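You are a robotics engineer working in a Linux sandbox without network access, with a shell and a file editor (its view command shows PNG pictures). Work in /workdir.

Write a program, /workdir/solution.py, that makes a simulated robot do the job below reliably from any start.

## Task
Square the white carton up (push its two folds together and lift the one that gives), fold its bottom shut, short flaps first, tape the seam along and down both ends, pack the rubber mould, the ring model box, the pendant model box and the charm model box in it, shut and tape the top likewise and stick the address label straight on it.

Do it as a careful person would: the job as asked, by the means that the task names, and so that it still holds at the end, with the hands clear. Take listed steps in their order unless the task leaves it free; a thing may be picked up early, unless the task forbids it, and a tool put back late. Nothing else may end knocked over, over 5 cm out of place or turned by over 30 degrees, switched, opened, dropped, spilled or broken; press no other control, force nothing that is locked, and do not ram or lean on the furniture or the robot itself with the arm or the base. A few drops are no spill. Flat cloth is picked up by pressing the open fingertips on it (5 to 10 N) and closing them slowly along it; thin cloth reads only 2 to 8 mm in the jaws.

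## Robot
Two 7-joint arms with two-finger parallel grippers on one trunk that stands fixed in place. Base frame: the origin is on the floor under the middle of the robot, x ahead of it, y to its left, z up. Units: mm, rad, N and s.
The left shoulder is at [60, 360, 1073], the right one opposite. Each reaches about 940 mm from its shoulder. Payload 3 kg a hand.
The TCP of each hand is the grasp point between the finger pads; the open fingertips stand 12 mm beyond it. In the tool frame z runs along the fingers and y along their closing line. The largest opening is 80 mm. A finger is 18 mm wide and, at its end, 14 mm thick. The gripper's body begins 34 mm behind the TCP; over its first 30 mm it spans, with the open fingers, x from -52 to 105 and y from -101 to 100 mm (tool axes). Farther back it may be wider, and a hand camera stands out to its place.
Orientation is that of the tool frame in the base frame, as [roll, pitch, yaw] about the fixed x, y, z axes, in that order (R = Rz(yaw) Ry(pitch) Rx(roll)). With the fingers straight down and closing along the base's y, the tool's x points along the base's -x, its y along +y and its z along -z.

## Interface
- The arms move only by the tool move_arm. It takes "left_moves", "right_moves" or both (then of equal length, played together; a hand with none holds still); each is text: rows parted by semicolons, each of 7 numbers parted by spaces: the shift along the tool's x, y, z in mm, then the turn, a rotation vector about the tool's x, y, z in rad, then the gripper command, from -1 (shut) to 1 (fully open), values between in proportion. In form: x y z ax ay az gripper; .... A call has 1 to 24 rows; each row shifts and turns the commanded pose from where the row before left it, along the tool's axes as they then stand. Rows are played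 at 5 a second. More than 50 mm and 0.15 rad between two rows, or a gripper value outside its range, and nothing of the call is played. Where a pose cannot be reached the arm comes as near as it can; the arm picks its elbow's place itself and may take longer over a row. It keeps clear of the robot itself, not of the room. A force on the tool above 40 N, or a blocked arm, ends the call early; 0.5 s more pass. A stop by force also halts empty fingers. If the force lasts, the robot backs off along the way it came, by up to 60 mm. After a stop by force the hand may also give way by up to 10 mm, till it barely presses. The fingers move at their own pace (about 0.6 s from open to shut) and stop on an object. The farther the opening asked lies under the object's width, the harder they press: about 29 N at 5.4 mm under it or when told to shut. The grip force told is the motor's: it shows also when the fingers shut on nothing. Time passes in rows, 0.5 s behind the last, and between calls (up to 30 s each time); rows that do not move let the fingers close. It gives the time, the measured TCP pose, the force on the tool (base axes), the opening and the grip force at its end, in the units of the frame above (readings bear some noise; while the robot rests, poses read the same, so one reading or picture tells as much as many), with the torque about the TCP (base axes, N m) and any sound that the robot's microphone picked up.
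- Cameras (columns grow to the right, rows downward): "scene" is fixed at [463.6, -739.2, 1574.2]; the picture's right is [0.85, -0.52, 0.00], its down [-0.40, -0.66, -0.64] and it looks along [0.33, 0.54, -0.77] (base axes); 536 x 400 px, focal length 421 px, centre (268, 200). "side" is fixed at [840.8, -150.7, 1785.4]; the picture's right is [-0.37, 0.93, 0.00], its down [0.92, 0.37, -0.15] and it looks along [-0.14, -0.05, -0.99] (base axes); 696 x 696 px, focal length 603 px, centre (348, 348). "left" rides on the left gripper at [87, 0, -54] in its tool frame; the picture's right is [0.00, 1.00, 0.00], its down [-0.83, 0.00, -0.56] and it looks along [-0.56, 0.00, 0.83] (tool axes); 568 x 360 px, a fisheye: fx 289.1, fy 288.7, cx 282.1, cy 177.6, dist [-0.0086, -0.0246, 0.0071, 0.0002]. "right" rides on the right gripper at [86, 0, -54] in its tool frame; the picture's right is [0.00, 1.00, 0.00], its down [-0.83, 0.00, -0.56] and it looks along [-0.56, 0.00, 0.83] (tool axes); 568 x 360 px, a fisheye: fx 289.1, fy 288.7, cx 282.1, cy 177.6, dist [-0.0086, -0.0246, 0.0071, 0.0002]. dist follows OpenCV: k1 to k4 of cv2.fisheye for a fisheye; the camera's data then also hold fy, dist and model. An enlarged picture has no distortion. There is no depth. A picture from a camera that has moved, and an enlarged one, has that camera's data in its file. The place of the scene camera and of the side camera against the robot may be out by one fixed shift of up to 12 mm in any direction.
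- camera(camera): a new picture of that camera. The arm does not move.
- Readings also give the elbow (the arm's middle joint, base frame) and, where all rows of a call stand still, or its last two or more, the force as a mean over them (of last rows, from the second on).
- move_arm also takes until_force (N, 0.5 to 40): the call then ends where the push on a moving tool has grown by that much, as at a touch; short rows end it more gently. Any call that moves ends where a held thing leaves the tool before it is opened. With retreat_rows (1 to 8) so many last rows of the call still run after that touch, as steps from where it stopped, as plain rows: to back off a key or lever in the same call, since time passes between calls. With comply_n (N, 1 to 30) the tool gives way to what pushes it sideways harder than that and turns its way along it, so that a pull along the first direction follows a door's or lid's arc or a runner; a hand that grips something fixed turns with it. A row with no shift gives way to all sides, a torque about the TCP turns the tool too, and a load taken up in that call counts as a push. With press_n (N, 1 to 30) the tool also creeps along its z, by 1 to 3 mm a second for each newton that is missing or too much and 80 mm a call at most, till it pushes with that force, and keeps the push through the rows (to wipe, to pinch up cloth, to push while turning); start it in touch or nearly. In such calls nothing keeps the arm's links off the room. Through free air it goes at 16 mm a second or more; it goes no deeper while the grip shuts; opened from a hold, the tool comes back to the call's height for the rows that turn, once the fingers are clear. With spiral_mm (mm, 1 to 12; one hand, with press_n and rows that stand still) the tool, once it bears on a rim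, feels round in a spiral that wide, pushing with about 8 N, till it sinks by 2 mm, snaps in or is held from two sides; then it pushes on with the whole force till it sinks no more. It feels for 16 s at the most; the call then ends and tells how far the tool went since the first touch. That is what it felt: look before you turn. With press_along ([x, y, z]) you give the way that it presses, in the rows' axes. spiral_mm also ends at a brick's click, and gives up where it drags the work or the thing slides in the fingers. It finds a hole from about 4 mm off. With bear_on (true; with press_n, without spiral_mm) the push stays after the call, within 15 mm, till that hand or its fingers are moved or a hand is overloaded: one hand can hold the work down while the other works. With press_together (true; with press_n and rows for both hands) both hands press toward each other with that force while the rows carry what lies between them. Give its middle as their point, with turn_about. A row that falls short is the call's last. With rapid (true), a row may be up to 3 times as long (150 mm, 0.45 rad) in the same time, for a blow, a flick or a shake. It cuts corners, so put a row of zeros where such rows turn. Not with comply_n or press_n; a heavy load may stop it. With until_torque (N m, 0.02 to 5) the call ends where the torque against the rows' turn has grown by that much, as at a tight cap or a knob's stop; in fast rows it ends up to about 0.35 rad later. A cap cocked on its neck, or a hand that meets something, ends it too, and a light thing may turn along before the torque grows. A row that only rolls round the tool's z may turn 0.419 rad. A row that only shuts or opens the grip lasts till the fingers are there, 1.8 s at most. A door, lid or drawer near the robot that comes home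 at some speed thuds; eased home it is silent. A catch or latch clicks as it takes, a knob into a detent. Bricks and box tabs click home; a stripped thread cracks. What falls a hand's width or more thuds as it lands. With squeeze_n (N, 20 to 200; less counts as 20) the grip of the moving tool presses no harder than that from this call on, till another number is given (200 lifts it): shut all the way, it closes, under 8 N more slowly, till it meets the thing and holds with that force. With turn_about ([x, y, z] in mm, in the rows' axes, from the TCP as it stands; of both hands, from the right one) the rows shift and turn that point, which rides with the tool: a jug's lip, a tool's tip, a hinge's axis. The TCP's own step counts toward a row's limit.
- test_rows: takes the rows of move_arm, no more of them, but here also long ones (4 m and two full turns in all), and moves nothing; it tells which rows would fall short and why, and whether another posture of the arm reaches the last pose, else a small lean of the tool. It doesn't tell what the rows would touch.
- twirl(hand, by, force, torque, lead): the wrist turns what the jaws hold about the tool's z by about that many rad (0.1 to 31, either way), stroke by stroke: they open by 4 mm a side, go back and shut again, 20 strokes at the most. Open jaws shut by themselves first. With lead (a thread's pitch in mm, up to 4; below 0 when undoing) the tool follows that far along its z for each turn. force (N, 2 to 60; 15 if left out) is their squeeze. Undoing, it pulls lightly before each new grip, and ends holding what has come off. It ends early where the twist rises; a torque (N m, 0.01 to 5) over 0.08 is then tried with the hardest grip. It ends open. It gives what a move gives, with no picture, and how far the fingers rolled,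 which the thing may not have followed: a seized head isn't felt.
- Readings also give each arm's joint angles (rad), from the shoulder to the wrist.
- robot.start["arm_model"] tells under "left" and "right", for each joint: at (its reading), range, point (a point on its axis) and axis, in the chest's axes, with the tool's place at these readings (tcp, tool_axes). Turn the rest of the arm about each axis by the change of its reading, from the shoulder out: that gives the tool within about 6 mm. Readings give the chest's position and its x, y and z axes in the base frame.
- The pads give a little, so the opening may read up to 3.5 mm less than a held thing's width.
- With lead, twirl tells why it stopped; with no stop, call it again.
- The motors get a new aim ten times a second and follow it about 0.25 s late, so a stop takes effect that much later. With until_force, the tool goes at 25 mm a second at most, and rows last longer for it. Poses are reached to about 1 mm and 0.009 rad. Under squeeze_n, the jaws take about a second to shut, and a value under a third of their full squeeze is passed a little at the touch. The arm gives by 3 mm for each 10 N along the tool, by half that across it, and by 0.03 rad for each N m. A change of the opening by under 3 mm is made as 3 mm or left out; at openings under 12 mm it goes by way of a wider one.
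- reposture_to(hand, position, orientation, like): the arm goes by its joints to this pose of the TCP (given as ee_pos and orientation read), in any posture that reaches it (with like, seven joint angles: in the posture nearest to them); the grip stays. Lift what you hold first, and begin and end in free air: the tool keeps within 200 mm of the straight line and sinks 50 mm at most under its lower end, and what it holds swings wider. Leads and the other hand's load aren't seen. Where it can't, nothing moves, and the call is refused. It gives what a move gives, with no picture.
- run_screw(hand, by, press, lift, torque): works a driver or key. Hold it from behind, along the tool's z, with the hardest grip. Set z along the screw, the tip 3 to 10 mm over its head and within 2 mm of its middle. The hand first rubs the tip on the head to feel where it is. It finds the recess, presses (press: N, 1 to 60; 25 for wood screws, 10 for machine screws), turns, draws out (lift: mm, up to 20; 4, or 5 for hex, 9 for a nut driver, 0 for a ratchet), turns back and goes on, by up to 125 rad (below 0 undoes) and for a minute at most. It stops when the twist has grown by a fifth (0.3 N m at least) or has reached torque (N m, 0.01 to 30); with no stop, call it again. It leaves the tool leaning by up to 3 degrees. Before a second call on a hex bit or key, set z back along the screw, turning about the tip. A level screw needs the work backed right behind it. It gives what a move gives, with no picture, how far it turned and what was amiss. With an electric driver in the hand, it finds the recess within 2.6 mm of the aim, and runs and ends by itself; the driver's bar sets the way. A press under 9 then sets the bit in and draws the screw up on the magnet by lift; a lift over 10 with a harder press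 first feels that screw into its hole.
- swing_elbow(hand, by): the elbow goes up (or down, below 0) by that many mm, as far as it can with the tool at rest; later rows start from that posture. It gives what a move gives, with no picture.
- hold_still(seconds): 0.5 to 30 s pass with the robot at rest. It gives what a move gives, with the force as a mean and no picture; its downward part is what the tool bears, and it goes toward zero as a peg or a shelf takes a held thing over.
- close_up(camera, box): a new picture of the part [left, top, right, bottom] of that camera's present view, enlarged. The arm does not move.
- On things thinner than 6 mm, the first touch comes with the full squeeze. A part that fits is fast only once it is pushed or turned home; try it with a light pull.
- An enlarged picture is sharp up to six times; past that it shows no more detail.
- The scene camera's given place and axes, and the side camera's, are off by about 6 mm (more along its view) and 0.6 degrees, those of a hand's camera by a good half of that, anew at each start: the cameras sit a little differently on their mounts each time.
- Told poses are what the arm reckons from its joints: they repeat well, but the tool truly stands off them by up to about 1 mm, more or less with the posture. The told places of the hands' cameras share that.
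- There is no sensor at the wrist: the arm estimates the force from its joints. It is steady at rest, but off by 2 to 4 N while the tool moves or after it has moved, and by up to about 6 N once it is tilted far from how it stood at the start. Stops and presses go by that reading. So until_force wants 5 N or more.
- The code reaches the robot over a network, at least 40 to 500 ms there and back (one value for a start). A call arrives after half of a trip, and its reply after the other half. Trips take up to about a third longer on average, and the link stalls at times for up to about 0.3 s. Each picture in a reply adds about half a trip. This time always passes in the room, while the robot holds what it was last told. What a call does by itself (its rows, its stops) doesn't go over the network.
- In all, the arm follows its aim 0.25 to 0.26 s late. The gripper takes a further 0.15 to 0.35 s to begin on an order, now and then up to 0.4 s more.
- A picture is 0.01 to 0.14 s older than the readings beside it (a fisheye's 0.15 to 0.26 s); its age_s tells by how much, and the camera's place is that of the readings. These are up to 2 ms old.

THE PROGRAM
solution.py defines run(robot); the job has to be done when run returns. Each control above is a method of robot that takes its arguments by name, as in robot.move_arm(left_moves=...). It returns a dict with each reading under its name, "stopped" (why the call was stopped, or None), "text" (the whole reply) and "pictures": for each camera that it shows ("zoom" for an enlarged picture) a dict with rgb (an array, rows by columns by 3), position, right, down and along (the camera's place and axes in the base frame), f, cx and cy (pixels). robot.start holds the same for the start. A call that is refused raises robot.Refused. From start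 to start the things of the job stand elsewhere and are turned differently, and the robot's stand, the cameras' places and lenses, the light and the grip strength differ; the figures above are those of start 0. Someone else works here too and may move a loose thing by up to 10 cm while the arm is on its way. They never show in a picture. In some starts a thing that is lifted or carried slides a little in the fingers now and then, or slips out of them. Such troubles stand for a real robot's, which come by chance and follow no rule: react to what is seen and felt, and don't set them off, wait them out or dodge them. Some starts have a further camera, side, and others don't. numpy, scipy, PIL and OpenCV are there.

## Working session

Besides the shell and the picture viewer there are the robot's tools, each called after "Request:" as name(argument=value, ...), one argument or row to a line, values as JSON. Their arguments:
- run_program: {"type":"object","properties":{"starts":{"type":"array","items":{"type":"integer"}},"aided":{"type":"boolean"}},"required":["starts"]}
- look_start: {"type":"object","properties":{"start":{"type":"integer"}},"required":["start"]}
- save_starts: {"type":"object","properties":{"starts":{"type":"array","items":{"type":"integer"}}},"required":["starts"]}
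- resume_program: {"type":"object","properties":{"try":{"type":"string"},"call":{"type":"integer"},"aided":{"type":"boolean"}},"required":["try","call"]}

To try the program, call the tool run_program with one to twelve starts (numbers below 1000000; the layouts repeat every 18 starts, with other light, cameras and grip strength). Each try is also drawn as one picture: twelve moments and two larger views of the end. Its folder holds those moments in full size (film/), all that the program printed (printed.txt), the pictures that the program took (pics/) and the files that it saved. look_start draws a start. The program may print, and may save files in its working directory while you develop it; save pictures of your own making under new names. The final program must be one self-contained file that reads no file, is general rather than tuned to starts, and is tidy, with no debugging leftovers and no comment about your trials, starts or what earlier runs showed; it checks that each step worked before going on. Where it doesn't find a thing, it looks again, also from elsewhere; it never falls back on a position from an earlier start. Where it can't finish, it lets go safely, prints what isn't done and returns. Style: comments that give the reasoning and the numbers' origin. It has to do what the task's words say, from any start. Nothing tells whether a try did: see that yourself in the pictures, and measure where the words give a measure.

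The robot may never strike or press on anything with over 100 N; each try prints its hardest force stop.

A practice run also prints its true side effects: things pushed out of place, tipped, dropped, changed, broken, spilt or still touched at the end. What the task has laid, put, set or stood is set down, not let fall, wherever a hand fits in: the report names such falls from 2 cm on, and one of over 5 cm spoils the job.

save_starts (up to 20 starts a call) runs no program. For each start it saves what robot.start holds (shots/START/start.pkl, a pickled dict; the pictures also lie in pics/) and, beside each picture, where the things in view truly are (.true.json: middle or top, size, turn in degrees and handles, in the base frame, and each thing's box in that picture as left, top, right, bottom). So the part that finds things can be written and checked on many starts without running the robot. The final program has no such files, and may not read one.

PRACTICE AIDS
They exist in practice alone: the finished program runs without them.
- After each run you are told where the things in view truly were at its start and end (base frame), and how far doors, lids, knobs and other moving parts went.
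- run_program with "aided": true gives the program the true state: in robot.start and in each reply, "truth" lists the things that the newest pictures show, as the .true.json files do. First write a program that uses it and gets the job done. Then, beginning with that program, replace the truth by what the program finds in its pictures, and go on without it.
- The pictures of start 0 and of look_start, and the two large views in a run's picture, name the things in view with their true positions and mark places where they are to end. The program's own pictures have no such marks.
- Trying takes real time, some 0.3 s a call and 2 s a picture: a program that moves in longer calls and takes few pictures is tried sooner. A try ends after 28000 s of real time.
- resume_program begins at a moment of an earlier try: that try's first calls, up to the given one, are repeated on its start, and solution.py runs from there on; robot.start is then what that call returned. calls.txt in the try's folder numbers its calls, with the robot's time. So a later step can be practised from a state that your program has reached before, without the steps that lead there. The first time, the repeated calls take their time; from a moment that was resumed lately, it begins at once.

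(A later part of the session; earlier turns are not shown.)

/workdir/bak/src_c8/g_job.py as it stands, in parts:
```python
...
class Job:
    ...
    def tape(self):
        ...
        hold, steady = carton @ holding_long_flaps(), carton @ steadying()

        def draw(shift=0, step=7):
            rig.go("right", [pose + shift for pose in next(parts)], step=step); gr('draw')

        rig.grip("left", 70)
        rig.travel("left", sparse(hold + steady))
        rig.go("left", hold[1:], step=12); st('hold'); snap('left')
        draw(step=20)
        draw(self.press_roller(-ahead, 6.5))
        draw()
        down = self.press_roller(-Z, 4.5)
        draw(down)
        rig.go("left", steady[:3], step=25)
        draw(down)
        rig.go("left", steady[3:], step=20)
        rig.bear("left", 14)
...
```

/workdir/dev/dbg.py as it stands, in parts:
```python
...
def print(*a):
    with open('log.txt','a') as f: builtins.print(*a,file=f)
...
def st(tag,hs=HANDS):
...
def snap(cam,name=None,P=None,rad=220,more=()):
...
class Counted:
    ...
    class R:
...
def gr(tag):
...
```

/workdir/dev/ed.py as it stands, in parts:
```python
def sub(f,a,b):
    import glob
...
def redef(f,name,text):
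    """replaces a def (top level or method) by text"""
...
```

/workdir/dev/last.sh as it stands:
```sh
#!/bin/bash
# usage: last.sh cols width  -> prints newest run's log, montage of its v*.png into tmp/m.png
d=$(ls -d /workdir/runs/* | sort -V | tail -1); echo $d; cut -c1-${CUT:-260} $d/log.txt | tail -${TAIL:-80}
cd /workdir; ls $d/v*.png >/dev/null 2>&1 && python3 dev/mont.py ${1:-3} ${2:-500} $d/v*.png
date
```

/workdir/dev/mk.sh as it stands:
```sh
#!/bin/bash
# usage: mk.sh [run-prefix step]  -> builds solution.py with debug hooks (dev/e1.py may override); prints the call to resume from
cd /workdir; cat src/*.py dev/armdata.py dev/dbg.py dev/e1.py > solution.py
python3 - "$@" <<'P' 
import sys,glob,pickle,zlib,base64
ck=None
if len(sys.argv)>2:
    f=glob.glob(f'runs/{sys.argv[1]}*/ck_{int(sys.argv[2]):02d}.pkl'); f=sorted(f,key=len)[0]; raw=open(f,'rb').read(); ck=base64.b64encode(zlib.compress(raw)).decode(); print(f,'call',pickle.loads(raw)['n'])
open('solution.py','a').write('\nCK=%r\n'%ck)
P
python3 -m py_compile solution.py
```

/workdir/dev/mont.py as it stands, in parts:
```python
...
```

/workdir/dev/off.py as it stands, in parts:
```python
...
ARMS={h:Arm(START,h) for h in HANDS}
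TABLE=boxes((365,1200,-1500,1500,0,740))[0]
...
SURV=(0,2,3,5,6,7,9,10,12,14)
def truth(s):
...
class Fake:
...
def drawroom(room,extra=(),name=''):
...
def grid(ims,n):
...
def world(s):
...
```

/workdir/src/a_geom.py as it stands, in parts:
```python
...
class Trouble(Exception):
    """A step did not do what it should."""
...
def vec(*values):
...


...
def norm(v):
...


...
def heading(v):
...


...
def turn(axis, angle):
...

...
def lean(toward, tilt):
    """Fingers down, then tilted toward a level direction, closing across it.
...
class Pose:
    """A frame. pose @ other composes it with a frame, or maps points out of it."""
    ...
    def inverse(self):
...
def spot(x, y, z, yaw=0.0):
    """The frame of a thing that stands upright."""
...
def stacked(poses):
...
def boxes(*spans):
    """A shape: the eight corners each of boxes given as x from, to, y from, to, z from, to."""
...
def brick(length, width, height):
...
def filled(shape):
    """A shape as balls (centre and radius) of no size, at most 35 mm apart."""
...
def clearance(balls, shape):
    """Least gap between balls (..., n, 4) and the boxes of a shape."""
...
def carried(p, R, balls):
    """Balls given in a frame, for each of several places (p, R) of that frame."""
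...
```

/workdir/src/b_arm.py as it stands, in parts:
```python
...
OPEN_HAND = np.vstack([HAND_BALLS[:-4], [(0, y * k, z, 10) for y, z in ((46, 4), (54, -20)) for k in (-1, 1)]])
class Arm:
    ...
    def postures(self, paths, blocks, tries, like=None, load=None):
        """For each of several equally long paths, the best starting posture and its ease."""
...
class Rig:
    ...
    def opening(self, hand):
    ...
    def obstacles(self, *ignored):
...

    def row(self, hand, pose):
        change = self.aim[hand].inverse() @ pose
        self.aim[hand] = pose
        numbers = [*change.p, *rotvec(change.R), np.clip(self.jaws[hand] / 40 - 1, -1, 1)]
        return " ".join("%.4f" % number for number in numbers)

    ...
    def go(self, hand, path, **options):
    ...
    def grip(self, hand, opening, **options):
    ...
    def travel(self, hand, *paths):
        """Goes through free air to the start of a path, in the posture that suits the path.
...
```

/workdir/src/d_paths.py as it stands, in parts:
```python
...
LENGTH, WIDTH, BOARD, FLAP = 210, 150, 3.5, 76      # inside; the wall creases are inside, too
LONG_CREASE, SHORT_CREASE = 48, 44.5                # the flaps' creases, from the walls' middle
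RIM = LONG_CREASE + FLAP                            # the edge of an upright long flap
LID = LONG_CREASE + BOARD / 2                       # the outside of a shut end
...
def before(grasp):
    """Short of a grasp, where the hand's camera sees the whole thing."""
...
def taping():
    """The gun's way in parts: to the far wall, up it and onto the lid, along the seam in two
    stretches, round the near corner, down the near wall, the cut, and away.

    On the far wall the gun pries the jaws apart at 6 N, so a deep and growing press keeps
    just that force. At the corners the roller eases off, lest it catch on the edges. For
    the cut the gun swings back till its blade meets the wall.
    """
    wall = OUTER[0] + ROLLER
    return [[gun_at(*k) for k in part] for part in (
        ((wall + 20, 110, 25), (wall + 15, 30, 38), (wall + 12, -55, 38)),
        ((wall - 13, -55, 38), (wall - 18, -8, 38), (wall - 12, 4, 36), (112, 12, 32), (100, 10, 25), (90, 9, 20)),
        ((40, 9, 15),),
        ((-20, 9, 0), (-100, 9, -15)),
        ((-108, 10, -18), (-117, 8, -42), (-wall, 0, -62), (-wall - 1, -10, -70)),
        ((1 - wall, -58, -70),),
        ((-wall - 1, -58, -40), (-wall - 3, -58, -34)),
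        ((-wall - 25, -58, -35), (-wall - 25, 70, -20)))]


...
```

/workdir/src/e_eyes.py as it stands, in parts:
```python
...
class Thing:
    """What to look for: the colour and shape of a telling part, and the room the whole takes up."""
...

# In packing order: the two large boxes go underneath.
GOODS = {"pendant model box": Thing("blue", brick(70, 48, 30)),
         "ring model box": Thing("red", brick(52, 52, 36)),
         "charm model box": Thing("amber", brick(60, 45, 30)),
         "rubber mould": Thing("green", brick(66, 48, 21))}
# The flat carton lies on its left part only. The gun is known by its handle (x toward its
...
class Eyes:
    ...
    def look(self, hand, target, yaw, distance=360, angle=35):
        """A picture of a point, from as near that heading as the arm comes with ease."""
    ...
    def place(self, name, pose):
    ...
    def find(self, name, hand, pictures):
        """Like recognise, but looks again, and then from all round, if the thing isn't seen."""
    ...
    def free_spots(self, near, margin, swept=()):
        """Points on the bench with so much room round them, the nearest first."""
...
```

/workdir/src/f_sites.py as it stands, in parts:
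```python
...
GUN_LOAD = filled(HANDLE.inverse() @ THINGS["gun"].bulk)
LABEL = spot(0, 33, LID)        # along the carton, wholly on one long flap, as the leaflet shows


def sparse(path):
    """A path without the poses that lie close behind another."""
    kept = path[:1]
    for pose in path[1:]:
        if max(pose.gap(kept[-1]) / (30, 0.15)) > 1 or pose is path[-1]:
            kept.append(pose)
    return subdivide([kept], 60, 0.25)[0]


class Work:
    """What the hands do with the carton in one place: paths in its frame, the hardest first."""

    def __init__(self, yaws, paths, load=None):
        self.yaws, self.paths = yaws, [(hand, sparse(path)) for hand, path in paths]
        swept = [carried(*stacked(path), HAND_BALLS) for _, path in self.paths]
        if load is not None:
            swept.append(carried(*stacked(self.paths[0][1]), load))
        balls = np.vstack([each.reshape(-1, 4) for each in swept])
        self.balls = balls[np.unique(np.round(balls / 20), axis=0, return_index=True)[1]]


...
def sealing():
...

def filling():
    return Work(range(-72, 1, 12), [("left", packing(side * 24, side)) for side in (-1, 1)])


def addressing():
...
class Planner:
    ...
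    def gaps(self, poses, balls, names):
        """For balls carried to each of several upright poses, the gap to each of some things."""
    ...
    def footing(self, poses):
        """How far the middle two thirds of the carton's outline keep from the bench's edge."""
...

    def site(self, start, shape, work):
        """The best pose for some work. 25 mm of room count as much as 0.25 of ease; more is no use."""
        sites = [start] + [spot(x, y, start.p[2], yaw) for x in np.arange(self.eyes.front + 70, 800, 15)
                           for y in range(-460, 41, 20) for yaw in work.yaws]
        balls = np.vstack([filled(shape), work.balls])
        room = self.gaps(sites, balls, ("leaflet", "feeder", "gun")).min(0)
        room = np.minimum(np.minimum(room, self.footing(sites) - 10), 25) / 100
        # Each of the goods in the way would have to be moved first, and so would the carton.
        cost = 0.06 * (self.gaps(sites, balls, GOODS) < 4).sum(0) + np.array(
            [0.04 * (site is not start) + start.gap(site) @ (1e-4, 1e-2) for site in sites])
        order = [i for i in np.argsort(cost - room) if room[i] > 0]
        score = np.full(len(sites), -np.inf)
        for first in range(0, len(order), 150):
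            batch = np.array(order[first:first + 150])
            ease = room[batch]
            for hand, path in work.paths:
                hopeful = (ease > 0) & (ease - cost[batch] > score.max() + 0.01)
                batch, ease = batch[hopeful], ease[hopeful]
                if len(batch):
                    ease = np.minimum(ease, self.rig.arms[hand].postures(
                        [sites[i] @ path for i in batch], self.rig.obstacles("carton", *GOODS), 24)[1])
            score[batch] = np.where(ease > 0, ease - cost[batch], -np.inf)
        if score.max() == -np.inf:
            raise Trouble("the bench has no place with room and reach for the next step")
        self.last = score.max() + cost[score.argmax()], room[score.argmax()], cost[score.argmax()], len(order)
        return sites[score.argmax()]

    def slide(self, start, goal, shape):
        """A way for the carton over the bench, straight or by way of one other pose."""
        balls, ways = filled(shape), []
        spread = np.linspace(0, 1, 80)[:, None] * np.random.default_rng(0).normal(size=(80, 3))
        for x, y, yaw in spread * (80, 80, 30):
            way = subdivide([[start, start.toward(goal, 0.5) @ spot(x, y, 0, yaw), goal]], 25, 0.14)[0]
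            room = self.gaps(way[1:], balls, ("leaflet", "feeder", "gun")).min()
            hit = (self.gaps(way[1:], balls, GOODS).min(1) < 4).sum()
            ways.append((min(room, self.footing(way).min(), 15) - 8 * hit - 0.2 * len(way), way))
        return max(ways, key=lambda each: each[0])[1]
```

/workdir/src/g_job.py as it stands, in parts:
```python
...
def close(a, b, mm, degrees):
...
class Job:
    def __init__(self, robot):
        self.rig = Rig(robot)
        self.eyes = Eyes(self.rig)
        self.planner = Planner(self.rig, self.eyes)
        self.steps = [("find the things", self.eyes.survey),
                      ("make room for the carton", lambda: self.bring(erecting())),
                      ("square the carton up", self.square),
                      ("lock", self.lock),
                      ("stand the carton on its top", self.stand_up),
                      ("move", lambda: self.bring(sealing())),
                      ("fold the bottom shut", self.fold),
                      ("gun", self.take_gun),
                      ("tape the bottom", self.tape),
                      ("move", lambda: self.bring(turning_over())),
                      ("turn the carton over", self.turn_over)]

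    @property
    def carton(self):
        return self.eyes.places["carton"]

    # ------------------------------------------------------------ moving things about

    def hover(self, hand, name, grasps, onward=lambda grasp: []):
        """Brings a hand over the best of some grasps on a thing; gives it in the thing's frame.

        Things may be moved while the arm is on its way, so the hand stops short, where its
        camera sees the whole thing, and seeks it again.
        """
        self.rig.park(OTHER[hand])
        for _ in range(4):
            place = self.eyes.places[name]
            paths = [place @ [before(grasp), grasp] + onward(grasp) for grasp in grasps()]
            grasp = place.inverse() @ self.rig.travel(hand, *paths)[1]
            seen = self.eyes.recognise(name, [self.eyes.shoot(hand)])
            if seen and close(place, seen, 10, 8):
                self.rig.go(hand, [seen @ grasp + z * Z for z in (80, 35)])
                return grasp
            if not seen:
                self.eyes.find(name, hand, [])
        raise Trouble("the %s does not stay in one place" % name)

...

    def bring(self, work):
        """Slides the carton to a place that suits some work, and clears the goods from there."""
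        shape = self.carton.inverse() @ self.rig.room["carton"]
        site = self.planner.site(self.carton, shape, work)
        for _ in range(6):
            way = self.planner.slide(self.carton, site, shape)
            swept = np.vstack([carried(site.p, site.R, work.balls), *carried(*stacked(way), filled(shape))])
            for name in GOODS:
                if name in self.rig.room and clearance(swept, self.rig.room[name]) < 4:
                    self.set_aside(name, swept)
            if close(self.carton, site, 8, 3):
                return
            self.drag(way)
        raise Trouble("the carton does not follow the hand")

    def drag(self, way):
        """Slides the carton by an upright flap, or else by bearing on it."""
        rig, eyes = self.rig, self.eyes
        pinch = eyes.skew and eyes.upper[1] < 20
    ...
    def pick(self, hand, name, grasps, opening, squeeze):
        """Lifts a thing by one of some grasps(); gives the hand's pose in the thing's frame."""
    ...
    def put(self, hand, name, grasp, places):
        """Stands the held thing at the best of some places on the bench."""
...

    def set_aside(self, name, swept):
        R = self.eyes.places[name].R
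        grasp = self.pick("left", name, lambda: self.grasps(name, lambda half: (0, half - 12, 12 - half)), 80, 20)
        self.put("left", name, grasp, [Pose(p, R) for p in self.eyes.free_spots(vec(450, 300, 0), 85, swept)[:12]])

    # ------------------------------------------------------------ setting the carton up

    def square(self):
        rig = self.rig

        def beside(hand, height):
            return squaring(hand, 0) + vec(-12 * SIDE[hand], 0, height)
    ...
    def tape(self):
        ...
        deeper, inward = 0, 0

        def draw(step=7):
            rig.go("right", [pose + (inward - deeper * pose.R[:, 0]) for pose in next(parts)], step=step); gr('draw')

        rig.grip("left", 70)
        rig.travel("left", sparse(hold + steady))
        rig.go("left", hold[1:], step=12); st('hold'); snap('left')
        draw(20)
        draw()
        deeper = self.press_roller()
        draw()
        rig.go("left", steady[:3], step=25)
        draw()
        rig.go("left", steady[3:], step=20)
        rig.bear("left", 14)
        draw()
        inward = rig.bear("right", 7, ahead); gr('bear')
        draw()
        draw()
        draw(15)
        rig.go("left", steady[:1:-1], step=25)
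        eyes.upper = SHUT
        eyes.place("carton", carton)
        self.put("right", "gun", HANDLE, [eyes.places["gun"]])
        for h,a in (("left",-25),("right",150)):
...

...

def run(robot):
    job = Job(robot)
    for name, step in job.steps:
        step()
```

```bash
cd /workdir && cat > tmp/e.py <<'E'
exec(open('dev/ed.py').read())
sub('d','''        ((-wall - 1, -58, -40), (-wall - 3, -58, -34)),
''','''        [(-wall - out, -58, swing) for out, swing in ((1, -45), (1, -41), (1, -38), (2, -35), (5, -34), (8, -34))],
''')
sub('g','''        draw()
        draw()
        draw(15)
''','''        draw()
        rig.sounds.clear()
        for pose in next(parts):
            if not rig.heard("snap"):
                draw([pose])
        draw(step=15)
''')
sub('g','''        def draw(step=7):
            rig.go("right", [pose + (inward - deeper * pose.R[:, 0]) for pose in next(parts)], step=step); gr('draw')''','''        def draw(path=None, step=7):
            rig.go("right", [pose + (inward - deeper * pose.R[:, 0]) for pose in path or next(parts)], step=step); gr('draw')''')
sub('g','draw(20)','draw(step=20)')
sub('b','''    def row(self''','''    def heard(self, sound):
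        return any(sound in each for each in self.sounds)

    def row(self''')
redef('d','packing','''
# The hand fits into the carton only at its middle, palm along it, and leaning so far that the
# camera tucks in under the wrist. Then it is 143 mm wide, with the TCP 27 mm from a long wall.
STOOP, INSET = 27.5, 27
FLOOR = BOARD / 2 - LONG_CREASE


def packing(side, height):
    """The hand goes down along a long wall (1: left, -1: right) to a height over the floor.

    It sidesteps, so that load, camera and block each pass the flaps' edges with room to spare.
    """
    way = ((-7, RIM + 90), (-7, RIM + 42), (-7, RIM + 15), (3, RIM + 6), (3, RIM - 12), (-3, RIM - 40),
           (-3, RIM - 65), (0, RIM - 80), (0, FLOOR + height))
    return [Pose(vec(0, side * (WIDTH / 2 - INSET + y), z), lean(side * Y, STOOP)) for y, z in way]
''')
redef('f','filling','''
def filling():
    return Work(range(-72, 1, 12), [("left", packing(side, 20)) for side in (-1, 1)])
''')
sub('e','''# In packing order: the two large boxes go underneath.
GOODS = {"pendant model box": Thing("blue", brick(70, 48, 30)),
         "ring model box": Thing("red", brick(52, 52, 36)),
         "charm model box": Thing("amber", brick(60, 45, 30)),
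         "rubber mould": Thing("green", brick(66, 48, 21))}''','''GOODS = {"rubber mould": Thing("green", brick(66, 48, 21)),
         "ring model box": Thing("red", brick(52, 52, 36)),
         "pendant model box": Thing("blue", brick(70, 48, 30)),
         "charm model box": Thing("amber", brick(60, 45, 30))}''')
redef('g','grasps','''
    def grasps(self, name, tilt):
        """The ways to take one of the goods that keep the open hand off all else, best first.

        The leaning hand takes it by its very top, and so that it will clear the carton's wall by 6 mm.
        """
        size, found = np.ptp(GOODS[name].shape, (0, 1)), []
        for toward in (X, -X, Y, -Y):
            half = abs(size @ toward) / 2
            for offset in [half + 6 - INSET] if tilt else [0, half - 12, 12 - half]:
                grasp = Pose(offset * toward + (size[2] - (0 if tilt else 5)) * Z, lean(toward, tilt))
                pose = self.eyes.places[name] @ grasp
                gap = clearance(carried(*stacked([pose, pose + 35 * Z]), OPEN_HAND),
                                self.rig.obstacles("bench", name)).min()
                if gap > 0:
                    found.append((min(gap, 8, 40 - abs(size @ grasp.R[:, 1]) / 2) - abs(offset) / 20, grasp))
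        return [grasp for _, grasp in sorted(found, key=lambda each: -each[0])]
''')
sub('g','lambda: self.grasps(name, lambda half: (0, half - 12, 12 - half))','lambda: self.grasps(name, 0)')
sub('g','''

def run(robot):''','''
    # ------------------------------------------------------------ packing

    def pack(self, name):
        """Makes two stacks by turns. In the task's order each thing ends 15 mm above the other
        stack, which the camera has to clear."""
        rig, eyes = self.rig, self.eyes
        count = list(GOODS).index(name)
        side = 1 - 2 * (count % 2)
        height = sum(thing.shape[..., 2].max() for thing in list(GOODS.values())[count::-2])
        if not self.grasps(name, STOOP):
            self.set_aside(name, [])
        self.pick("left", name, lambda: self.grasps(name, STOOP), 80, 20); st('picked',['left']); snap('left','held')
        for _ in range(4):
            eyes.find("carton", "left", [eyes.look("left", self.carton.p + 60 * Z, self.carton.yaw + 90 * side, 290, 10)])
            path = self.carton @ packing(side, height - 3)
            rig.travel("left", path)
            rig.go("left", path[1])
            rig.go("left", path[2:], step=5, until_force=8); st('down',['left']); print((self.carton.inverse()@rig.pose('left')).p,FLOOR+height); snap('scene','in',self.carton.p+60*Z,220,(name,))
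            arrived = rig.pose("left").p[2] < path[-1].p[2] + 14
            if arrived:
                rig.grip("left", min(rig.opening("left") + 14, 80))
                rig.load["left"] = None
            rig.go("left", [pose for pose in path[::-1] if pose.p[2] > rig.aim["left"].p[2]], step=15); snap('left',None,None,0,(name,))
            if arrived:
                return
        raise Trouble("the hand does not get into the carton")


def run(robot):''')
sub('g','''self.turn_over)]''','''self.turn_over),
                      ("move", lambda: self.bring(filling())),
                      *[("pack the " + name, lambda name=name: self.pack(name)) for name in GOODS],
                      ("move", lambda: self.bring(sealing())),
                      ("fold the top shut", self.fold),
                      ("gun", self.take_gun),
                      ("tape the top", self.tape)]''')
E
python3 tmp/e.py; cat > dev/e1.py <<'E'
UNTIL=16
def after(job):
    job.eyes.look('left',job.carton.p,job.carton.yaw,330,5); snap('left','res',None,0,GOODS)
E
dev/mk.sh 072 11
```

```text
runs/072_start0/ck_11.pkl call 371
```

Request:
resume_program(
  try="072_start0",
  call=371,
  aided=true,
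)

```text
start 0: the program ran to its end; ended at 602 s after 23 calls; force stops 0; side effects: none; picture: runs/074_start0/film.png
truly, at the start (base frame, mm): white carton middle [691.0, -287.0, 742.0], turned -70.0 degrees; rubber mould middle [670.0, 6.0, 750.0], turned 47.0 degrees; white carton inside top [652.0, -302.0, 818.0], turned -70.0 degrees; ring model box middle [591.0, -114.0, 758.0], turned 56.0 degrees; pendant model box middle [572.0, 30.0, 755.0], turned -119.0 degrees; charm model box middle [727.0, 161.0, 755.0], turned -25.0 degrees; address label middle [805.0, -32.0, 815.0], turned -98.0 degrees; white carton left bottom flap middle [604.0, -287.0, 748.0], turned to 0.0 degrees (shut 90.0, open 0.0); white carton front bottom flap middle [610.0, -317.0, 742.0], turned to 0.0 degrees (shut 90.0, open 0.0); white carton left wall middle [681.0, -259.0, 748.0], turned to 2.0 degrees (shut 90.0, open 0.0); white carton back bottom flap middle [662.0, -458.0, 751.0], turned to 0.0 degrees (shut 90.0, open 0.0); label feeder middle [831.0, -36.0, 777.0], turned -98.0 degrees; white carton left top flap middle [758.0, -230.0, 748.0], turned to 0.0 degrees (shut 90.0, open 0.0); white carton back wall middle [743.0, -428.0, 751.0], turned to 178.0 degrees (shut 90.0, open 0.0); white carton front top flap middle [772.0, -257.0, 742.0], turned to 0.0 degrees (shut 90.0, open 0.0); covering rubber slab middle [725.0, 500.0, 745.0], turned -90.0 degrees
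truly, at the end (base frame, mm): white carton middle [522.0, -184.0, 790.0], turned 108.0 degrees; rubber mould middle [670.0, 6.0, 750.0], turned 47.0 degrees; white carton inside top [595.0, -161.0, 748.0], turned 108.0 degrees; ring model box middle [582.0, 171.0, 758.0], turned 57.0 degrees; pendant model box middle [572.0, 30.0, 755.0], turned -119.0 degrees; charm model box middle [727.0, 161.0, 755.0], turned -25.0 degrees; address label middle [805.0, -32.0, 815.0], turned -98.0 degrees
truly, parts that move: white carton left bottom flap turns from 90 (shut) to 0 (open) degrees: 0 at the start, 0 to 90 on the way, 89.9 at the end; white carton front bottom flap turns from 90 (shut) to 0 (open) degrees: 0 at the start, 0 to 90.3 on the way, 90.2 at the end; white carton left wall turns from 90 (shut) to 0 (open) degrees: 2 at the start, 2 to 89.2 on the way, 89.2 at the end; white carton back bottom flap turns from 90 (shut) to 0 (open) degrees: 0 at the start, 0 to 90.3 on the way, 90.2 at the end; white carton left top flap turns from 90 (shut) to 0 (open) degrees: 0 at the start, 0 to 0 on the way, 0 at the end; white carton back wall turns from 90 (shut) to 0 (open) degrees: 178 at the start, 90.8 to 178 on the way, 90.8 at the end; white carton front top flap turns from 90 (shut) to 0 (open) degrees: 0 at the start, -1.4 to 14.8 on the way, -0.9 at the end; white carton right bottom flap turns from 90 (shut) to 0 (open) degrees: 90 at the start, 89.9 to 90 on the way, 89.9 at the end
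```

```bash
cd /workdir && CUT=190 dev/last.sh 3 400
```

```text
/workdir/runs/074_start0
== 11 move #371 t=563
  site [ 595. -160.  789.] -72  [0.25 0.25 0.07] 6s
   hop left True d0.78 err 0.01 8.8s [ 0.02  0.15  0.61  1.85 -0.44  1.33  0.17]
  see carton #378 [ 607.8 -299.7  789.2] -6.4 moved 0.5 0.5 q94/1 sk90.1 [-1. -2.  0.  1.] TRUE [ 608.  -300.2  790. ] y174.0 sk[89.2] Kt-1 fb90 rb90 
  see carton #387 [ 591.7 -159.9  789.2] -72.9 moved 3.3 0.9 q94/1 sk92.2 [ 1. -2.  2.  1.] TRUE [ 594.8 -159.5  790. ] y108.0 sk[89.2] Kt-1 fb90 lb90 
== 12 pack the rubber mould #387 t=594
#392 Traceback (most recent call last):
    t=time.time(); print('==',i,name,'#%d'%robot.n,'t=%.0f'%job.rig.reading['time']); step()
    *[("pack the " + name, lambda name=name: self.pack(name)) for name in GOODS],
    self.set_aside(name, [])
    grasp = self.pick("left", name, lambda: self.grasps(name, 0), 80, 20)
    grasp = self.hover(hand, name, grasps)
    grasp = place.inverse() @ self.rig.travel(hand, *paths)[1]
    q, ease = self.arms[hand].postures(subdivide(paths, 50, 0.2), self.obstacles(),
    for i in range(1, len(paths[0])):
IndexError: tuple index out of range

fail t=601 l p[ 420.5  379.7 1180.5] F[ 1.8 -0.7  0.7] o80.0 | r p[ 420.  -620.3 1180.2] F[1.  1.3 0.1] o40.3
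  T v01_fail carton [522, -184, 790] y108.0 t90
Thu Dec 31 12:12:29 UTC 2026
```

View /workdir/tmp/m.png

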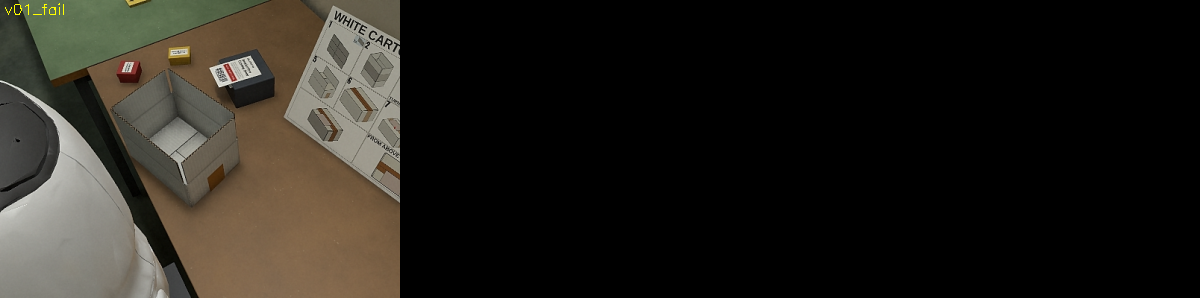

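```bash
cd /workdir && ls tmp/rooms; cat tmp/p1.py; cat > tmp/g1.py <<'E'
exec(open('dev/off.py').read())
for s in range(18):
    T=truth(s); job=Job(Fake()); e=job.eyes; e.top=740; job.rig.room['bench']=boxes((300,2000,-1500,1500,0,740))
    for n in GOODS:
        if n in T:
            t=T[n]; e.place(n,spot(*t['centre'][:2],740,t['yaw']+(90 if n=='rubber mould' else 0)))
    t=T['address label']; f=T['label feeder']; e.place('feeder',spot(*t['centre'][:2],740,heading(vec(*f['centre'])-t['centre'])))
    print(s,'feeder',t['centre'][:2],round(e.places['feeder'].yaw),[(n[:3],T[n]['centre'][:2],len(job.grasps(n,0)),len(job.grasps(n,STOOP))) if n in T else None for n in GOODS])
E
python3 tmp/g1.py | sed 's/\.0//g'
```

```text
0.pkl
10.pkl
12.pkl
14.pkl
2.pkl
3.pkl
5.pkl
6.pkl
7.pkl
9.pkl
exec(open('/workdir/dev/off.py').read())
import sys
W=dict(er=(erecting,0,THINGS['carton'].shape),s1=(sealing,RIM,carton_shape(OPEN,OPEN)),fl=(turning_over,RIM,carton_shape(OPEN,SHUT)),pk=(filling,LID,carton_shape(SHUT,OPEN)),s2=(sealing,LID,carton_shape(SHUT,OPEN)),lb=(addressing,LID,carton_shape(SHUT,SHUT)))
exec(sys.argv[3] if len(sys.argv)>3 else '')
for s in map(int,sys.argv[1].split(',')):
    rig,e,pl=world(s); c=e.places['carton']; o=[]
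    for n in sys.argv[2].split(','):
        w,z,sh=W[n]; t=time.time()
        if n=='s2': [rig.room.pop(g,0) for g in GOODS]
        try: c=pl.site(spot(*c.p[:2],740+z,c.yaw),sh,w()); o.append('%s %d,%d,%d e%d r%d c%d'%(n,*c.p[:2],round(c.yaw),*np.round(100*vec(*pl.last[:3]))))
        except Trouble: o.append(n+' NONE')
        o[-1]+=' %.0fs'%(time.time()-t)
    print(s,'|'.join(o),flush=True)
0 feeder [805, -32] -9 [('rub', [670, 6], 4, 0), ('rin', [591, -114], 12, 4), ('pen', [572, 30], 12, 3), ('cha', [727, 161], 12, 4)]
1 feeder [750, 8] -9 [('rub', [746, 132], 2, 1), ('rin', [506, -6], 12, 4), ('pen', [529, 130], 12, 3), ('cha', [598, -23], 6, 2)]
2 feeder [700, 172] 7 [('rub', [586, 121], 1, 0), ('rin', [472, 45], 12, 4), ('pen', [541, 205], 5, 1), ('cha', [476, 132], 8, 0)]
3 feeder [640, -5] -13 [('rub', [535, 27], 1, 1), ('rin', [385, -1], 12, 3), ('pen', [434, 122], 12, 4), ('cha', [566, 181], 12, 3)]
4 feeder [657, 210] -25 [('rub', [526, 73], 6, 1), ('rin', [442, 94], 12, 4), ('pen', [493, 306], 12, 3), ('cha', [530, 208], 3, 1)]Traceback (most recent call last):
  File "/workdir/tmp/g1.py", line 7, in <module>
    t=T['address label']; f=T['label feeder']; e.place('feeder',spot(*t['centre'][:2],740,heading(vec(*f['centre'])-t['centre'])))
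                            ~^^^^^^^^^^^^^^^^
KeyError: 'label feeder'
```

```bash
cd /workdir && cat > tmp/e.py <<'E'
exec(open('dev/ed.py').read())
sub('f','''    """What the hands do with the carton in one place: paths in its frame, the hardest first."""

    def __init__(self, yaws, paths, load=None):
        self.yaws, self.paths = yaws, [(hand, sparse(path)) for hand, path in paths]''','''    """What the hands do with the carton in one place: paths in its frame, the hardest first.

    berth is the room that the goods have to leave round carton and hands.
    """

    def __init__(self, yaws, paths, load=None, berth=4):
        self.yaws, self.berth, self.paths = yaws, berth, [(hand, sparse(path)) for hand, path in paths]''')
sub('f','for side in (-1, 1)])','for side in (-1, 1)], berth=90)')
sub('f','def site(self, start, shape, work):','def site(self, start, shape, work, stuck):')
sub('f','''        room = self.gaps(sites, balls, ("leaflet", "feeder", "gun")).min(0)
        room = np.minimum(np.minimum(room, self.footing(sites) - 10), 25) / 100''','''        room = np.vstack([self.gaps(sites, balls, FIXED), self.gaps(sites, balls, stuck) - work.berth,
                          self.footing(sites) - 10]).min(0).clip(None, 25) / 100''')
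sub('f','GOODS) < 4).sum(0) + np','GOODS) < work.berth).sum(0) + np')
sub('f','def slide(self, start, goal, shape):','def slide(self, start, goal, shape, stuck):')
sub('f','balls, ("leaflet", "feeder", "gun")).min()','balls, FIXED + stuck).min()')
sub('f','''

def sparse''','''FIXED = ["leaflet", "feeder", "gun"]


def sparse''')
sub('f','as the leaflet shows\nFIXED','as the leaflet shows\nFIXED')
redef('g','bring','''
    def bring(self, work):
        """Slides the carton to a place that suits some work, and clears the goods from there."""
        shape = self.carton.inverse() @ self.rig.room["carton"]
        stuck = [name for name in self.loose() if not self.grasps(name, 0)]
        site = self.planner.site(self.carton, shape, work, stuck)
        needed = carried(site.p, site.R, np.vstack([filled(shape), work.balls])) + (0, 0, 0, work.berth - 4)
        for _ in range(6):
            way = self.planner.slide(self.carton, site, shape, stuck)
            swept = np.vstack([needed, *carried(*stacked(way), filled(shape))])
            for name in self.loose():
                if name not in stuck and clearance(swept, self.rig.room[name]) < 4:
                    self.set_aside(name, swept)
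            if close(self.carton, site, 8, 3):
                return
            self.drag(way)
        raise Trouble("the carton does not follow the hand")
''')
sub('g','''    # ------------------------------------------------------------ moving things about
''','''    def loose(self):
        return [name for name in GOODS if name in self.rig.room]

    # ------------------------------------------------------------ moving things about
''')
redef('g','set_aside','''
    def set_aside(self, name, swept):
        """Moves one of the goods out of the way of some balls, and before it any that hem it in."""
        eyes, place = self.eyes, self.eyes.places[name]
        for other in sorted(self.loose(), key=lambda other: norm(eyes.places[other].p - place.p)):
            if not self.grasps(name, 0) and self.grasps(other, 0):
                self.set_aside(other, [*swept, vec(*place.p, 40)])
        grasp = self.pick("left", name, lambda: self.grasps(name, 0), 80, 20)
        spots = [p for margin in (100, 70) for p in eyes.free_spots(vec(450, 300, 0), margin, swept)[:24:3]]
        self.put("left", name, grasp, [Pose(p, place.R) for p in spots])
''')
sub('g','''            paths = [place @ [before(grasp), grasp] + onward(grasp) for grasp in grasps()]
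''','''            paths = [place @ [before(grasp), grasp] + onward(grasp) for grasp in grasps()]
            if not paths:
                raise Trouble("there is no room to grasp the %s" % name)
''')
E
python3 tmp/e.py; sed -n 5,12p src/f_sites.py; dev/mk.sh 072 11
```

```text
STANDING_UP = (-X, 90, carton_shape(OPEN, OPEN), vec(-OUTER[0], 52, 10))
TURNING_OVER = (Y, 180, carton_shape(OPEN, SHUT), vec(0, OUTER[1], -10))
HANDLE = Pose(vec(44.5, 0, 29), lean(X, 0))     # the hand on the lying gun
GUN_LOAD = filled(HANDLE.inverse() @ THINGS["gun"].bulk)
LABEL = spot(0, 33, LID)        # along the carton, wholly on one long flap, as the leaflet shows
FIXED = ["leaflet", "feeder", "gun"]


runs/072_start0/ck_11.pkl call 371
```

Request:
resume_program(
  try="072_start0",
  call=371,
  aided=true,
)

```text
start 0: the program ran to its end; ended at 588 s after 12 calls; force stops 0; side effects: pc mould is still touched; picture: runs/075_start0/film.png
truly, at the start (base frame, mm): white carton middle [691.0, -287.0, 742.0], turned -70.0 degrees; rubber mould middle [670.0, 6.0, 750.0], turned 47.0 degrees; white carton inside top [652.0, -302.0, 818.0], turned -70.0 degrees; ring model box middle [591.0, -114.0, 758.0], turned 56.0 degrees; pendant model box middle [572.0, 30.0, 755.0], turned -119.0 degrees; charm model box middle [727.0, 161.0, 755.0], turned -25.0 degrees; address label middle [805.0, -32.0, 815.0], turned -98.0 degrees; white carton left bottom flap middle [604.0, -287.0, 748.0], turned to 0.0 degrees (shut 90.0, open 0.0); white carton front bottom flap middle [610.0, -317.0, 742.0], turned to 0.0 degrees (shut 90.0, open 0.0); white carton left wall middle [681.0, -259.0, 748.0], turned to 2.0 degrees (shut 90.0, open 0.0); white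 carton back bottom flap middle [662.0, -458.0, 751.0], turned to 0.0 degrees (shut 90.0, open 0.0); label feeder middle [831.0, -36.0, 777.0], turned -98.0 degrees; white carton left top flap middle [758.0, -230.0, 748.0], turned to 0.0 degrees (shut 90.0, open 0.0); white carton back wall middle [743.0, -428.0, 751.0], turned to 178.0 degrees (shut 90.0, open 0.0); white carton front top flap middle [772.0, -257.0, 742.0], turned to 0.0 degrees (shut 90.0, open 0.0); covering rubber slab middle [725.0, 500.0, 745.0], turned -90.0 degrees
truly, at the end (base frame, mm): white carton middle [600.0, -377.0, 790.0], turned 174.0 degrees; rubber mould middle [670.0, 6.0, 880.0], turned 47.0 degrees; white carton inside top [609.0, -301.0, 748.0], turned 174.0 degrees; ring model box middle [582.0, 171.0, 758.0], turned 57.0 degrees; pendant model box middle [572.0, 30.0, 755.0], turned -119.0 degrees; charm model box middle [727.0, 161.0, 755.0], turned -25.0 degrees; address label middle [805.0, -32.0, 815.0], turned -98.0 degrees; label feeder middle [831.0, -36.0, 777.0], turned -98.0 degrees; white carton back top flap middle [616.0, -223.0, 876.0], turned to -1.0 degrees (shut 90.0, open 0.0); white carton back wall middle [616.0, -224.0, 790.0], turned to 90.8 degrees (shut 90.0, open 0.0); white carton back bottom flap middle [612.0, -262.0, 742.0], turned to 90.2 degrees (shut 90.0, open 0.0); white carton left top flap middle [714.0, -312.0, 872.0], turned to 0.0 degrees (shut 90.0, open 0.0); white carton left wall middle [714.0, -312.0, 790.0], turned to 89.2 degrees (shut 90.0, open 0.0); white carton right top flap middle [502.0, -288.0, 872.0], turned to -0.0 degrees (shut 90.0, open 0.0); white carton left bottom flap middle [676.0, -309.0, 746.0], turned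 to 89.9 degrees (shut 90.0, open 0.0); white carton right wall middle [502.0, -288.0, 790.0], turned to 89.2 degrees (shut 90.0, open 0.0)
truly, parts that move: white carton left bottom flap turns from 90 (shut) to 0 (open) degrees: 0 at the start, 0 to 89.9 on the way, 89.9 at the end; white carton front bottom flap turns from 90 (shut) to 0 (open) degrees: 0 at the start, 0 to 90.2 on the way, 90.2 at the end; white carton left wall turns from 90 (shut) to 0 (open) degrees: 2 at the start, 2 to 89.2 on the way, 89.2 at the end; white carton back bottom flap turns from 90 (shut) to 0 (open) degrees: 0 at the start, 0 to 90.2 on the way, 90.2 at the end; white carton left top flap turns from 90 (shut) to 0 (open) degrees: 0 at the start, 0 to 0 on the way, 0 at the end; white carton back wall turns from 90 (shut) to 0 (open) degrees: 178 at the start, 90.8 to 178 on the way, 90.8 at the end; white carton front top flap turns from 90 (shut) to 0 (open) degrees: 0 at the start, -0.1 to 0 on the way, -0.1 at the end; white carton back top flap turns from 90 (shut) to 0 (open) degrees: -1 at the start, -1 to -1 on the way, -1 at the end
```

```bash
cd /workdir && CUT=190 dev/last.sh 3 400
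```

```text
/workdir/runs/075_start0
== 11 move #371 t=563
  site [ 595. -160.  789.] -72  [0.25 0.25 0.19] 6s
  see rubber #377 [670.7   6.1 739.5] -43.0 moved 0.1 0.0 q72/9 true [670.0, 6.0, 750.0] 47.0
#381 Traceback (most recent call last):
    t=time.time(); print('==',i,name,'#%d'%robot.n,'t=%.0f'%job.rig.reading['time']); step()
    ("move", lambda: self.bring(filling())),
    self.set_aside(name, swept)
    self.put("left", name, grasp, [Pose(p, place.R) for p in spots])
    path = self.rig.travel(hand, *[[place @ grasp + z * Z for z in (110, 0)] for place in places])
    raise Trouble("the %s arm cannot reach its work" % hand)
<run_path>.Trouble: the left arm cannot reach its work

fail t=587 l p[670.3   5.5 885.3] F[ 0.   2.1 -1.7] o46.6 | r p[ 419.8 -620.4 1179.9] F[ 0.2  0.8 -1.2] o40.0
  T v01_fail carton [600, -377, 790] y174.0 t90 Kbf=90 Ktf=-1 lbf=90 lw=89.2
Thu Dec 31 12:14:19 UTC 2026
```

View /workdir/tmp/m.png

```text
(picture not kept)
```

```bash
cd /workdir && export OMP_NUM_THREADS=1 && cat > tmp/g2.py <<'E'
exec(open('dev/off.py').read())
ims=[]
for s in SURV:
    rig,e,pl=world(s); ims.append(half(drawroom(rig.room,name=s),.62)); print(s,np.round([e.front,e.right,e.left]),end='; ')
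grid(ims,4); print()
w=filling()
for yaw in (-90,-72,-54,-36,-18,0):
    print('yaw',yaw)
    for x in (750,670,590,510,430):
        S=[spot(x,y,740+LID,yaw) for y in range(0,-401,-50)]
        print(x,np.int32(100*np.min([ARMS['left'].postures([c@p for c in S],[TABLE],24)[1] for _,p in w.paths],0)).clip(-1))
E
python3 tmp/g2.py
```

```text
0 [ 482. -928.  272.]; 2 [ 382. -780.  425.]; 3 [ 332. -882.  325.]; 5 [ 432. -830.  378.]; 6 [ 432. -825.  378.]; 7 [ 532. -928.  278.]; 9 [ 335. -928.  275.]; 10 [ 330. -875.  325.]; 12 [ 432. -830.  375.]; 14 [ 385. -830.  375.]; 
yaw -90
750 [-1 -1 -1 -1 -1 -1 -1 -1 -1]
670 [38  7 -1 -1 -1 -1 -1 -1 -1]
590 [45 44 45 21 -1 -1 -1 -1 -1]
510 [32 31 32 33 27 -1 -1 -1 -1]
430 [20 17 16 18 22 19  1 -1 -1]
yaw -72
750 [-1 -1 -1 -1 -1 -1 -1 -1 -1]
670 [38 30 -1 -1 -1 -1 -1 -1 -1]
590 [27 27 24 27 -1 -1 -1 -1 -1]
510 [17 14 15 15 13 16 -1 -1 -1]
430 [ 7  7  5  3  1  0  7 -1 -1]
yaw -54
750 [-1 -1 -1 -1 -1 -1 -1 -1 -1]
670 [29 22 21 -1 -1 -1 -1 -1 -1]
590 [20 16 14 13 11 -1 -1 -1 -1]
510 [10  9  5  1 -1  0 -1 -1 -1]
430 [ 3  0 -1  0 -1 -1  0 -1 -1]
yaw -36
750 [16 -1 -1 -1 -1 -1 -1 -1 -1]
670 [18 15 12 -1 -1 -1 -1 -1 -1]
590 [10  7  2 -1 -1 -1 -1 -1 -1]
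510 [ 3 -1 -1 -1 -1 -1 -1 -1 -1]
430 [-1 -1 -1 -1 -1 -1 -1 -1 -1]
yaw -18
750 [14 -1 -1 -1 -1 -1 -1 -1 -1]
670 [ 8  3  1 -1 -1 -1 -1 -1 -1]
590 [ 0 -1 -1 -1 -1 -1 -1 -1 -1]
510 [-1 -1 -1 -1 -1 -1 -1 -1 -1]
430 [10 11 14 18 11 -1 -1 -1 -1]
yaw 0
750 [-1 -1 -1 -1 -1 -1 -1 -1 -1]
670 [-1 -1 -1 -1 -1 -1 -1 -1 -1]
590 [10 10 -1 -1 -1 -1 -1 -1 -1]
510 [19 23 24 23 14 -1 -1 -1 -1]
430 [29 34 39 38 23  5 -1 -1 -1]
```

View /workdir/tmp/m.png

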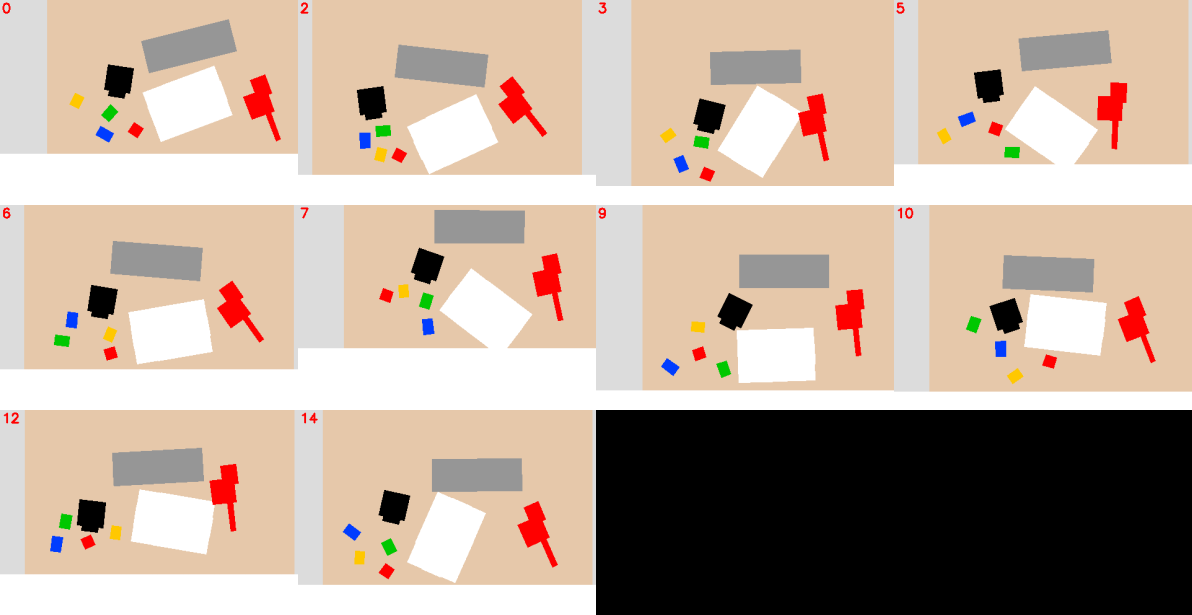

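```bash
cd /workdir && cat > tmp/e.py <<'E'
exec(open('dev/ed.py').read())
redef('f','filling','''
def filling():
    return Work(range(-36, 37, 12), [("right", packing(side, 20)) for side in (-1, 1)], berth=70)
''')
sub('d','''

def packing(''','''

def holds(name, tilt):
    """The ways to take one of the goods, the roomiest for the jaws first.

    The leaning hand takes it by its very top, and so that it will clear the carton's wall by 6 mm.
    """
    size = np.ptp(GOODS[name].shape, (0, 1))
    ways = [(toward, abs(size @ toward) / 2) for toward in (X, -X, Y, -Y)]
    if tilt:
        return [Pose((half + 6 - INSET) * toward + size * Z, lean(toward, tilt)) for toward, half in ways]
    return [Pose(k * (half - 12) * toward + (size - 5) * Z, lean(toward, 0))
            for pair in (ways[:2], ways[2:]) for k in (0, -1, 1) for toward, half in pair]


def packing(''')
redef('g','grasps','''
    def access(self, hand, name, poses):
        """The room (mm, up to 15) that an open hand has on its way to each of some grasps on a thing."""
        rig, paths = self.rig, [[before(pose), pose + 35 * Z, pose] for pose in poses]
        room = clearance(carried(*stacked(sum(paths, [])), OPEN_HAND), rig.obstacles("bench", name))
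        ease = rig.arms[hand].postures(paths, rig.obstacles(), 16)[1]
        return np.minimum(room.reshape(-1, 3).min(1), 100 * ease - 8).clip(None, 15)

    def grasps(self, hand, name, tilt):
        """The ways in which a hand can take one of the goods, best first."""
        ways = holds(name, tilt)
        room = self.access(hand, name, self.eyes.places[name] @ ways)
        return [ways[i] for i in np.argsort(np.linspace(0, 4, len(ways)) - room.clip(None, 8)) if room[i] > 0]
''')
redef('g','set_aside','''
    def set_aside(self, name, swept, hand_over=False):
        """Moves one of the goods out of the way of some balls, and before it any that hem it in.

        To hand it over, it goes where the right hand can take it for packing.
        """
        eyes, place = self.eyes, self.eyes.places[name]
        for other in sorted(self.loose(), key=lambda other: norm(eyes.places[other].p - place.p)):
            if self.grasps("left", name, 0):
                break
            if self.grasps("left", other, 0):
                self.set_aside(other, [*swept, vec(*place.p, 70)])
        grasp = self.pick("left", name, lambda: self.grasps("left", name, 0), 80, 20)
        near = vec(450, 0 if hand_over else 300, 0)
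        places = [Pose(p, turn(Z, yaw) @ place.R) for margin in (80, 55)
                  for p in eyes.free_spots(near, margin, swept)[:60:3] for yaw in (0, -45, 45, -90, 90)]
        room = self.access("left", name, [place @ grasp for place in places])
        if hand_over:
            taken = sum([place @ holds(name, STOOP)[:2] for place in places], [])
            room = np.minimum(room, self.access("right", name, taken).reshape(-1, 2).max(1))
        print('  aside',name,room.max(),(room>10).sum())
        self.put("left", name, grasp, [places[i] for i in np.flatnonzero(room > room.max() - 2)[:8]])
''')
sub('g','if not self.grasps(name, 0)]','if not self.grasps("left", name, 0)]')
redef('g','pack','''
    def pack(self, name):
        """Makes two stacks by turns. In the task's order each thing ends 15 mm above the other
        stack, which the camera has to clear."""
        rig, eyes = self.rig, self.eyes
        count = list(GOODS).index(name)
        side = 1 - 2 * (count % 2)
        height = sum(thing.shape[..., 2].max() for thing in list(GOODS.values())[count::-2])
        if not self.grasps("right", name, STOOP):
            self.set_aside(name, [], hand_over=True)
        self.pick("right", name, lambda: self.grasps("right", name, STOOP), 80, 20); st('picked',['right']); snap('right','held')
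        for _ in range(4):
            eyes.find("carton", "right", [eyes.look("right", self.carton.p + 60 * Z, self.carton.yaw + 90 * side, 290, 10)])
            path = self.carton @ packing(side, height - 3)
            rig.travel("right", path)
            rig.go("right", path[1])
            rig.go("right", path[2:], step=5, until_force=8); st('down',['right']); print((self.carton.inverse()@rig.pose('right')).p,FLOOR+height); snap('scene','in',self.carton.p+60*Z,220,(name,))
            arrived = rig.pose("right").p[2] < path[-1].p[2] + 14
            if arrived:
                rig.grip("right", min(rig.opening("right") + 14, 80))
                rig.load["right"] = None
            rig.go("right", [pose for pose in path[::-1] if pose.p[2] > rig.aim["right"].p[2]], step=15)
            if arrived:
                return
        raise Trouble("the hand does not get into the carton")
''')
E
python3 tmp/e.py; sed -i "s/'left'/'right'/g" dev/e1.py; dev/mk.sh 072 11
```

```text
runs/072_start0/ck_11.pkl call 371
```

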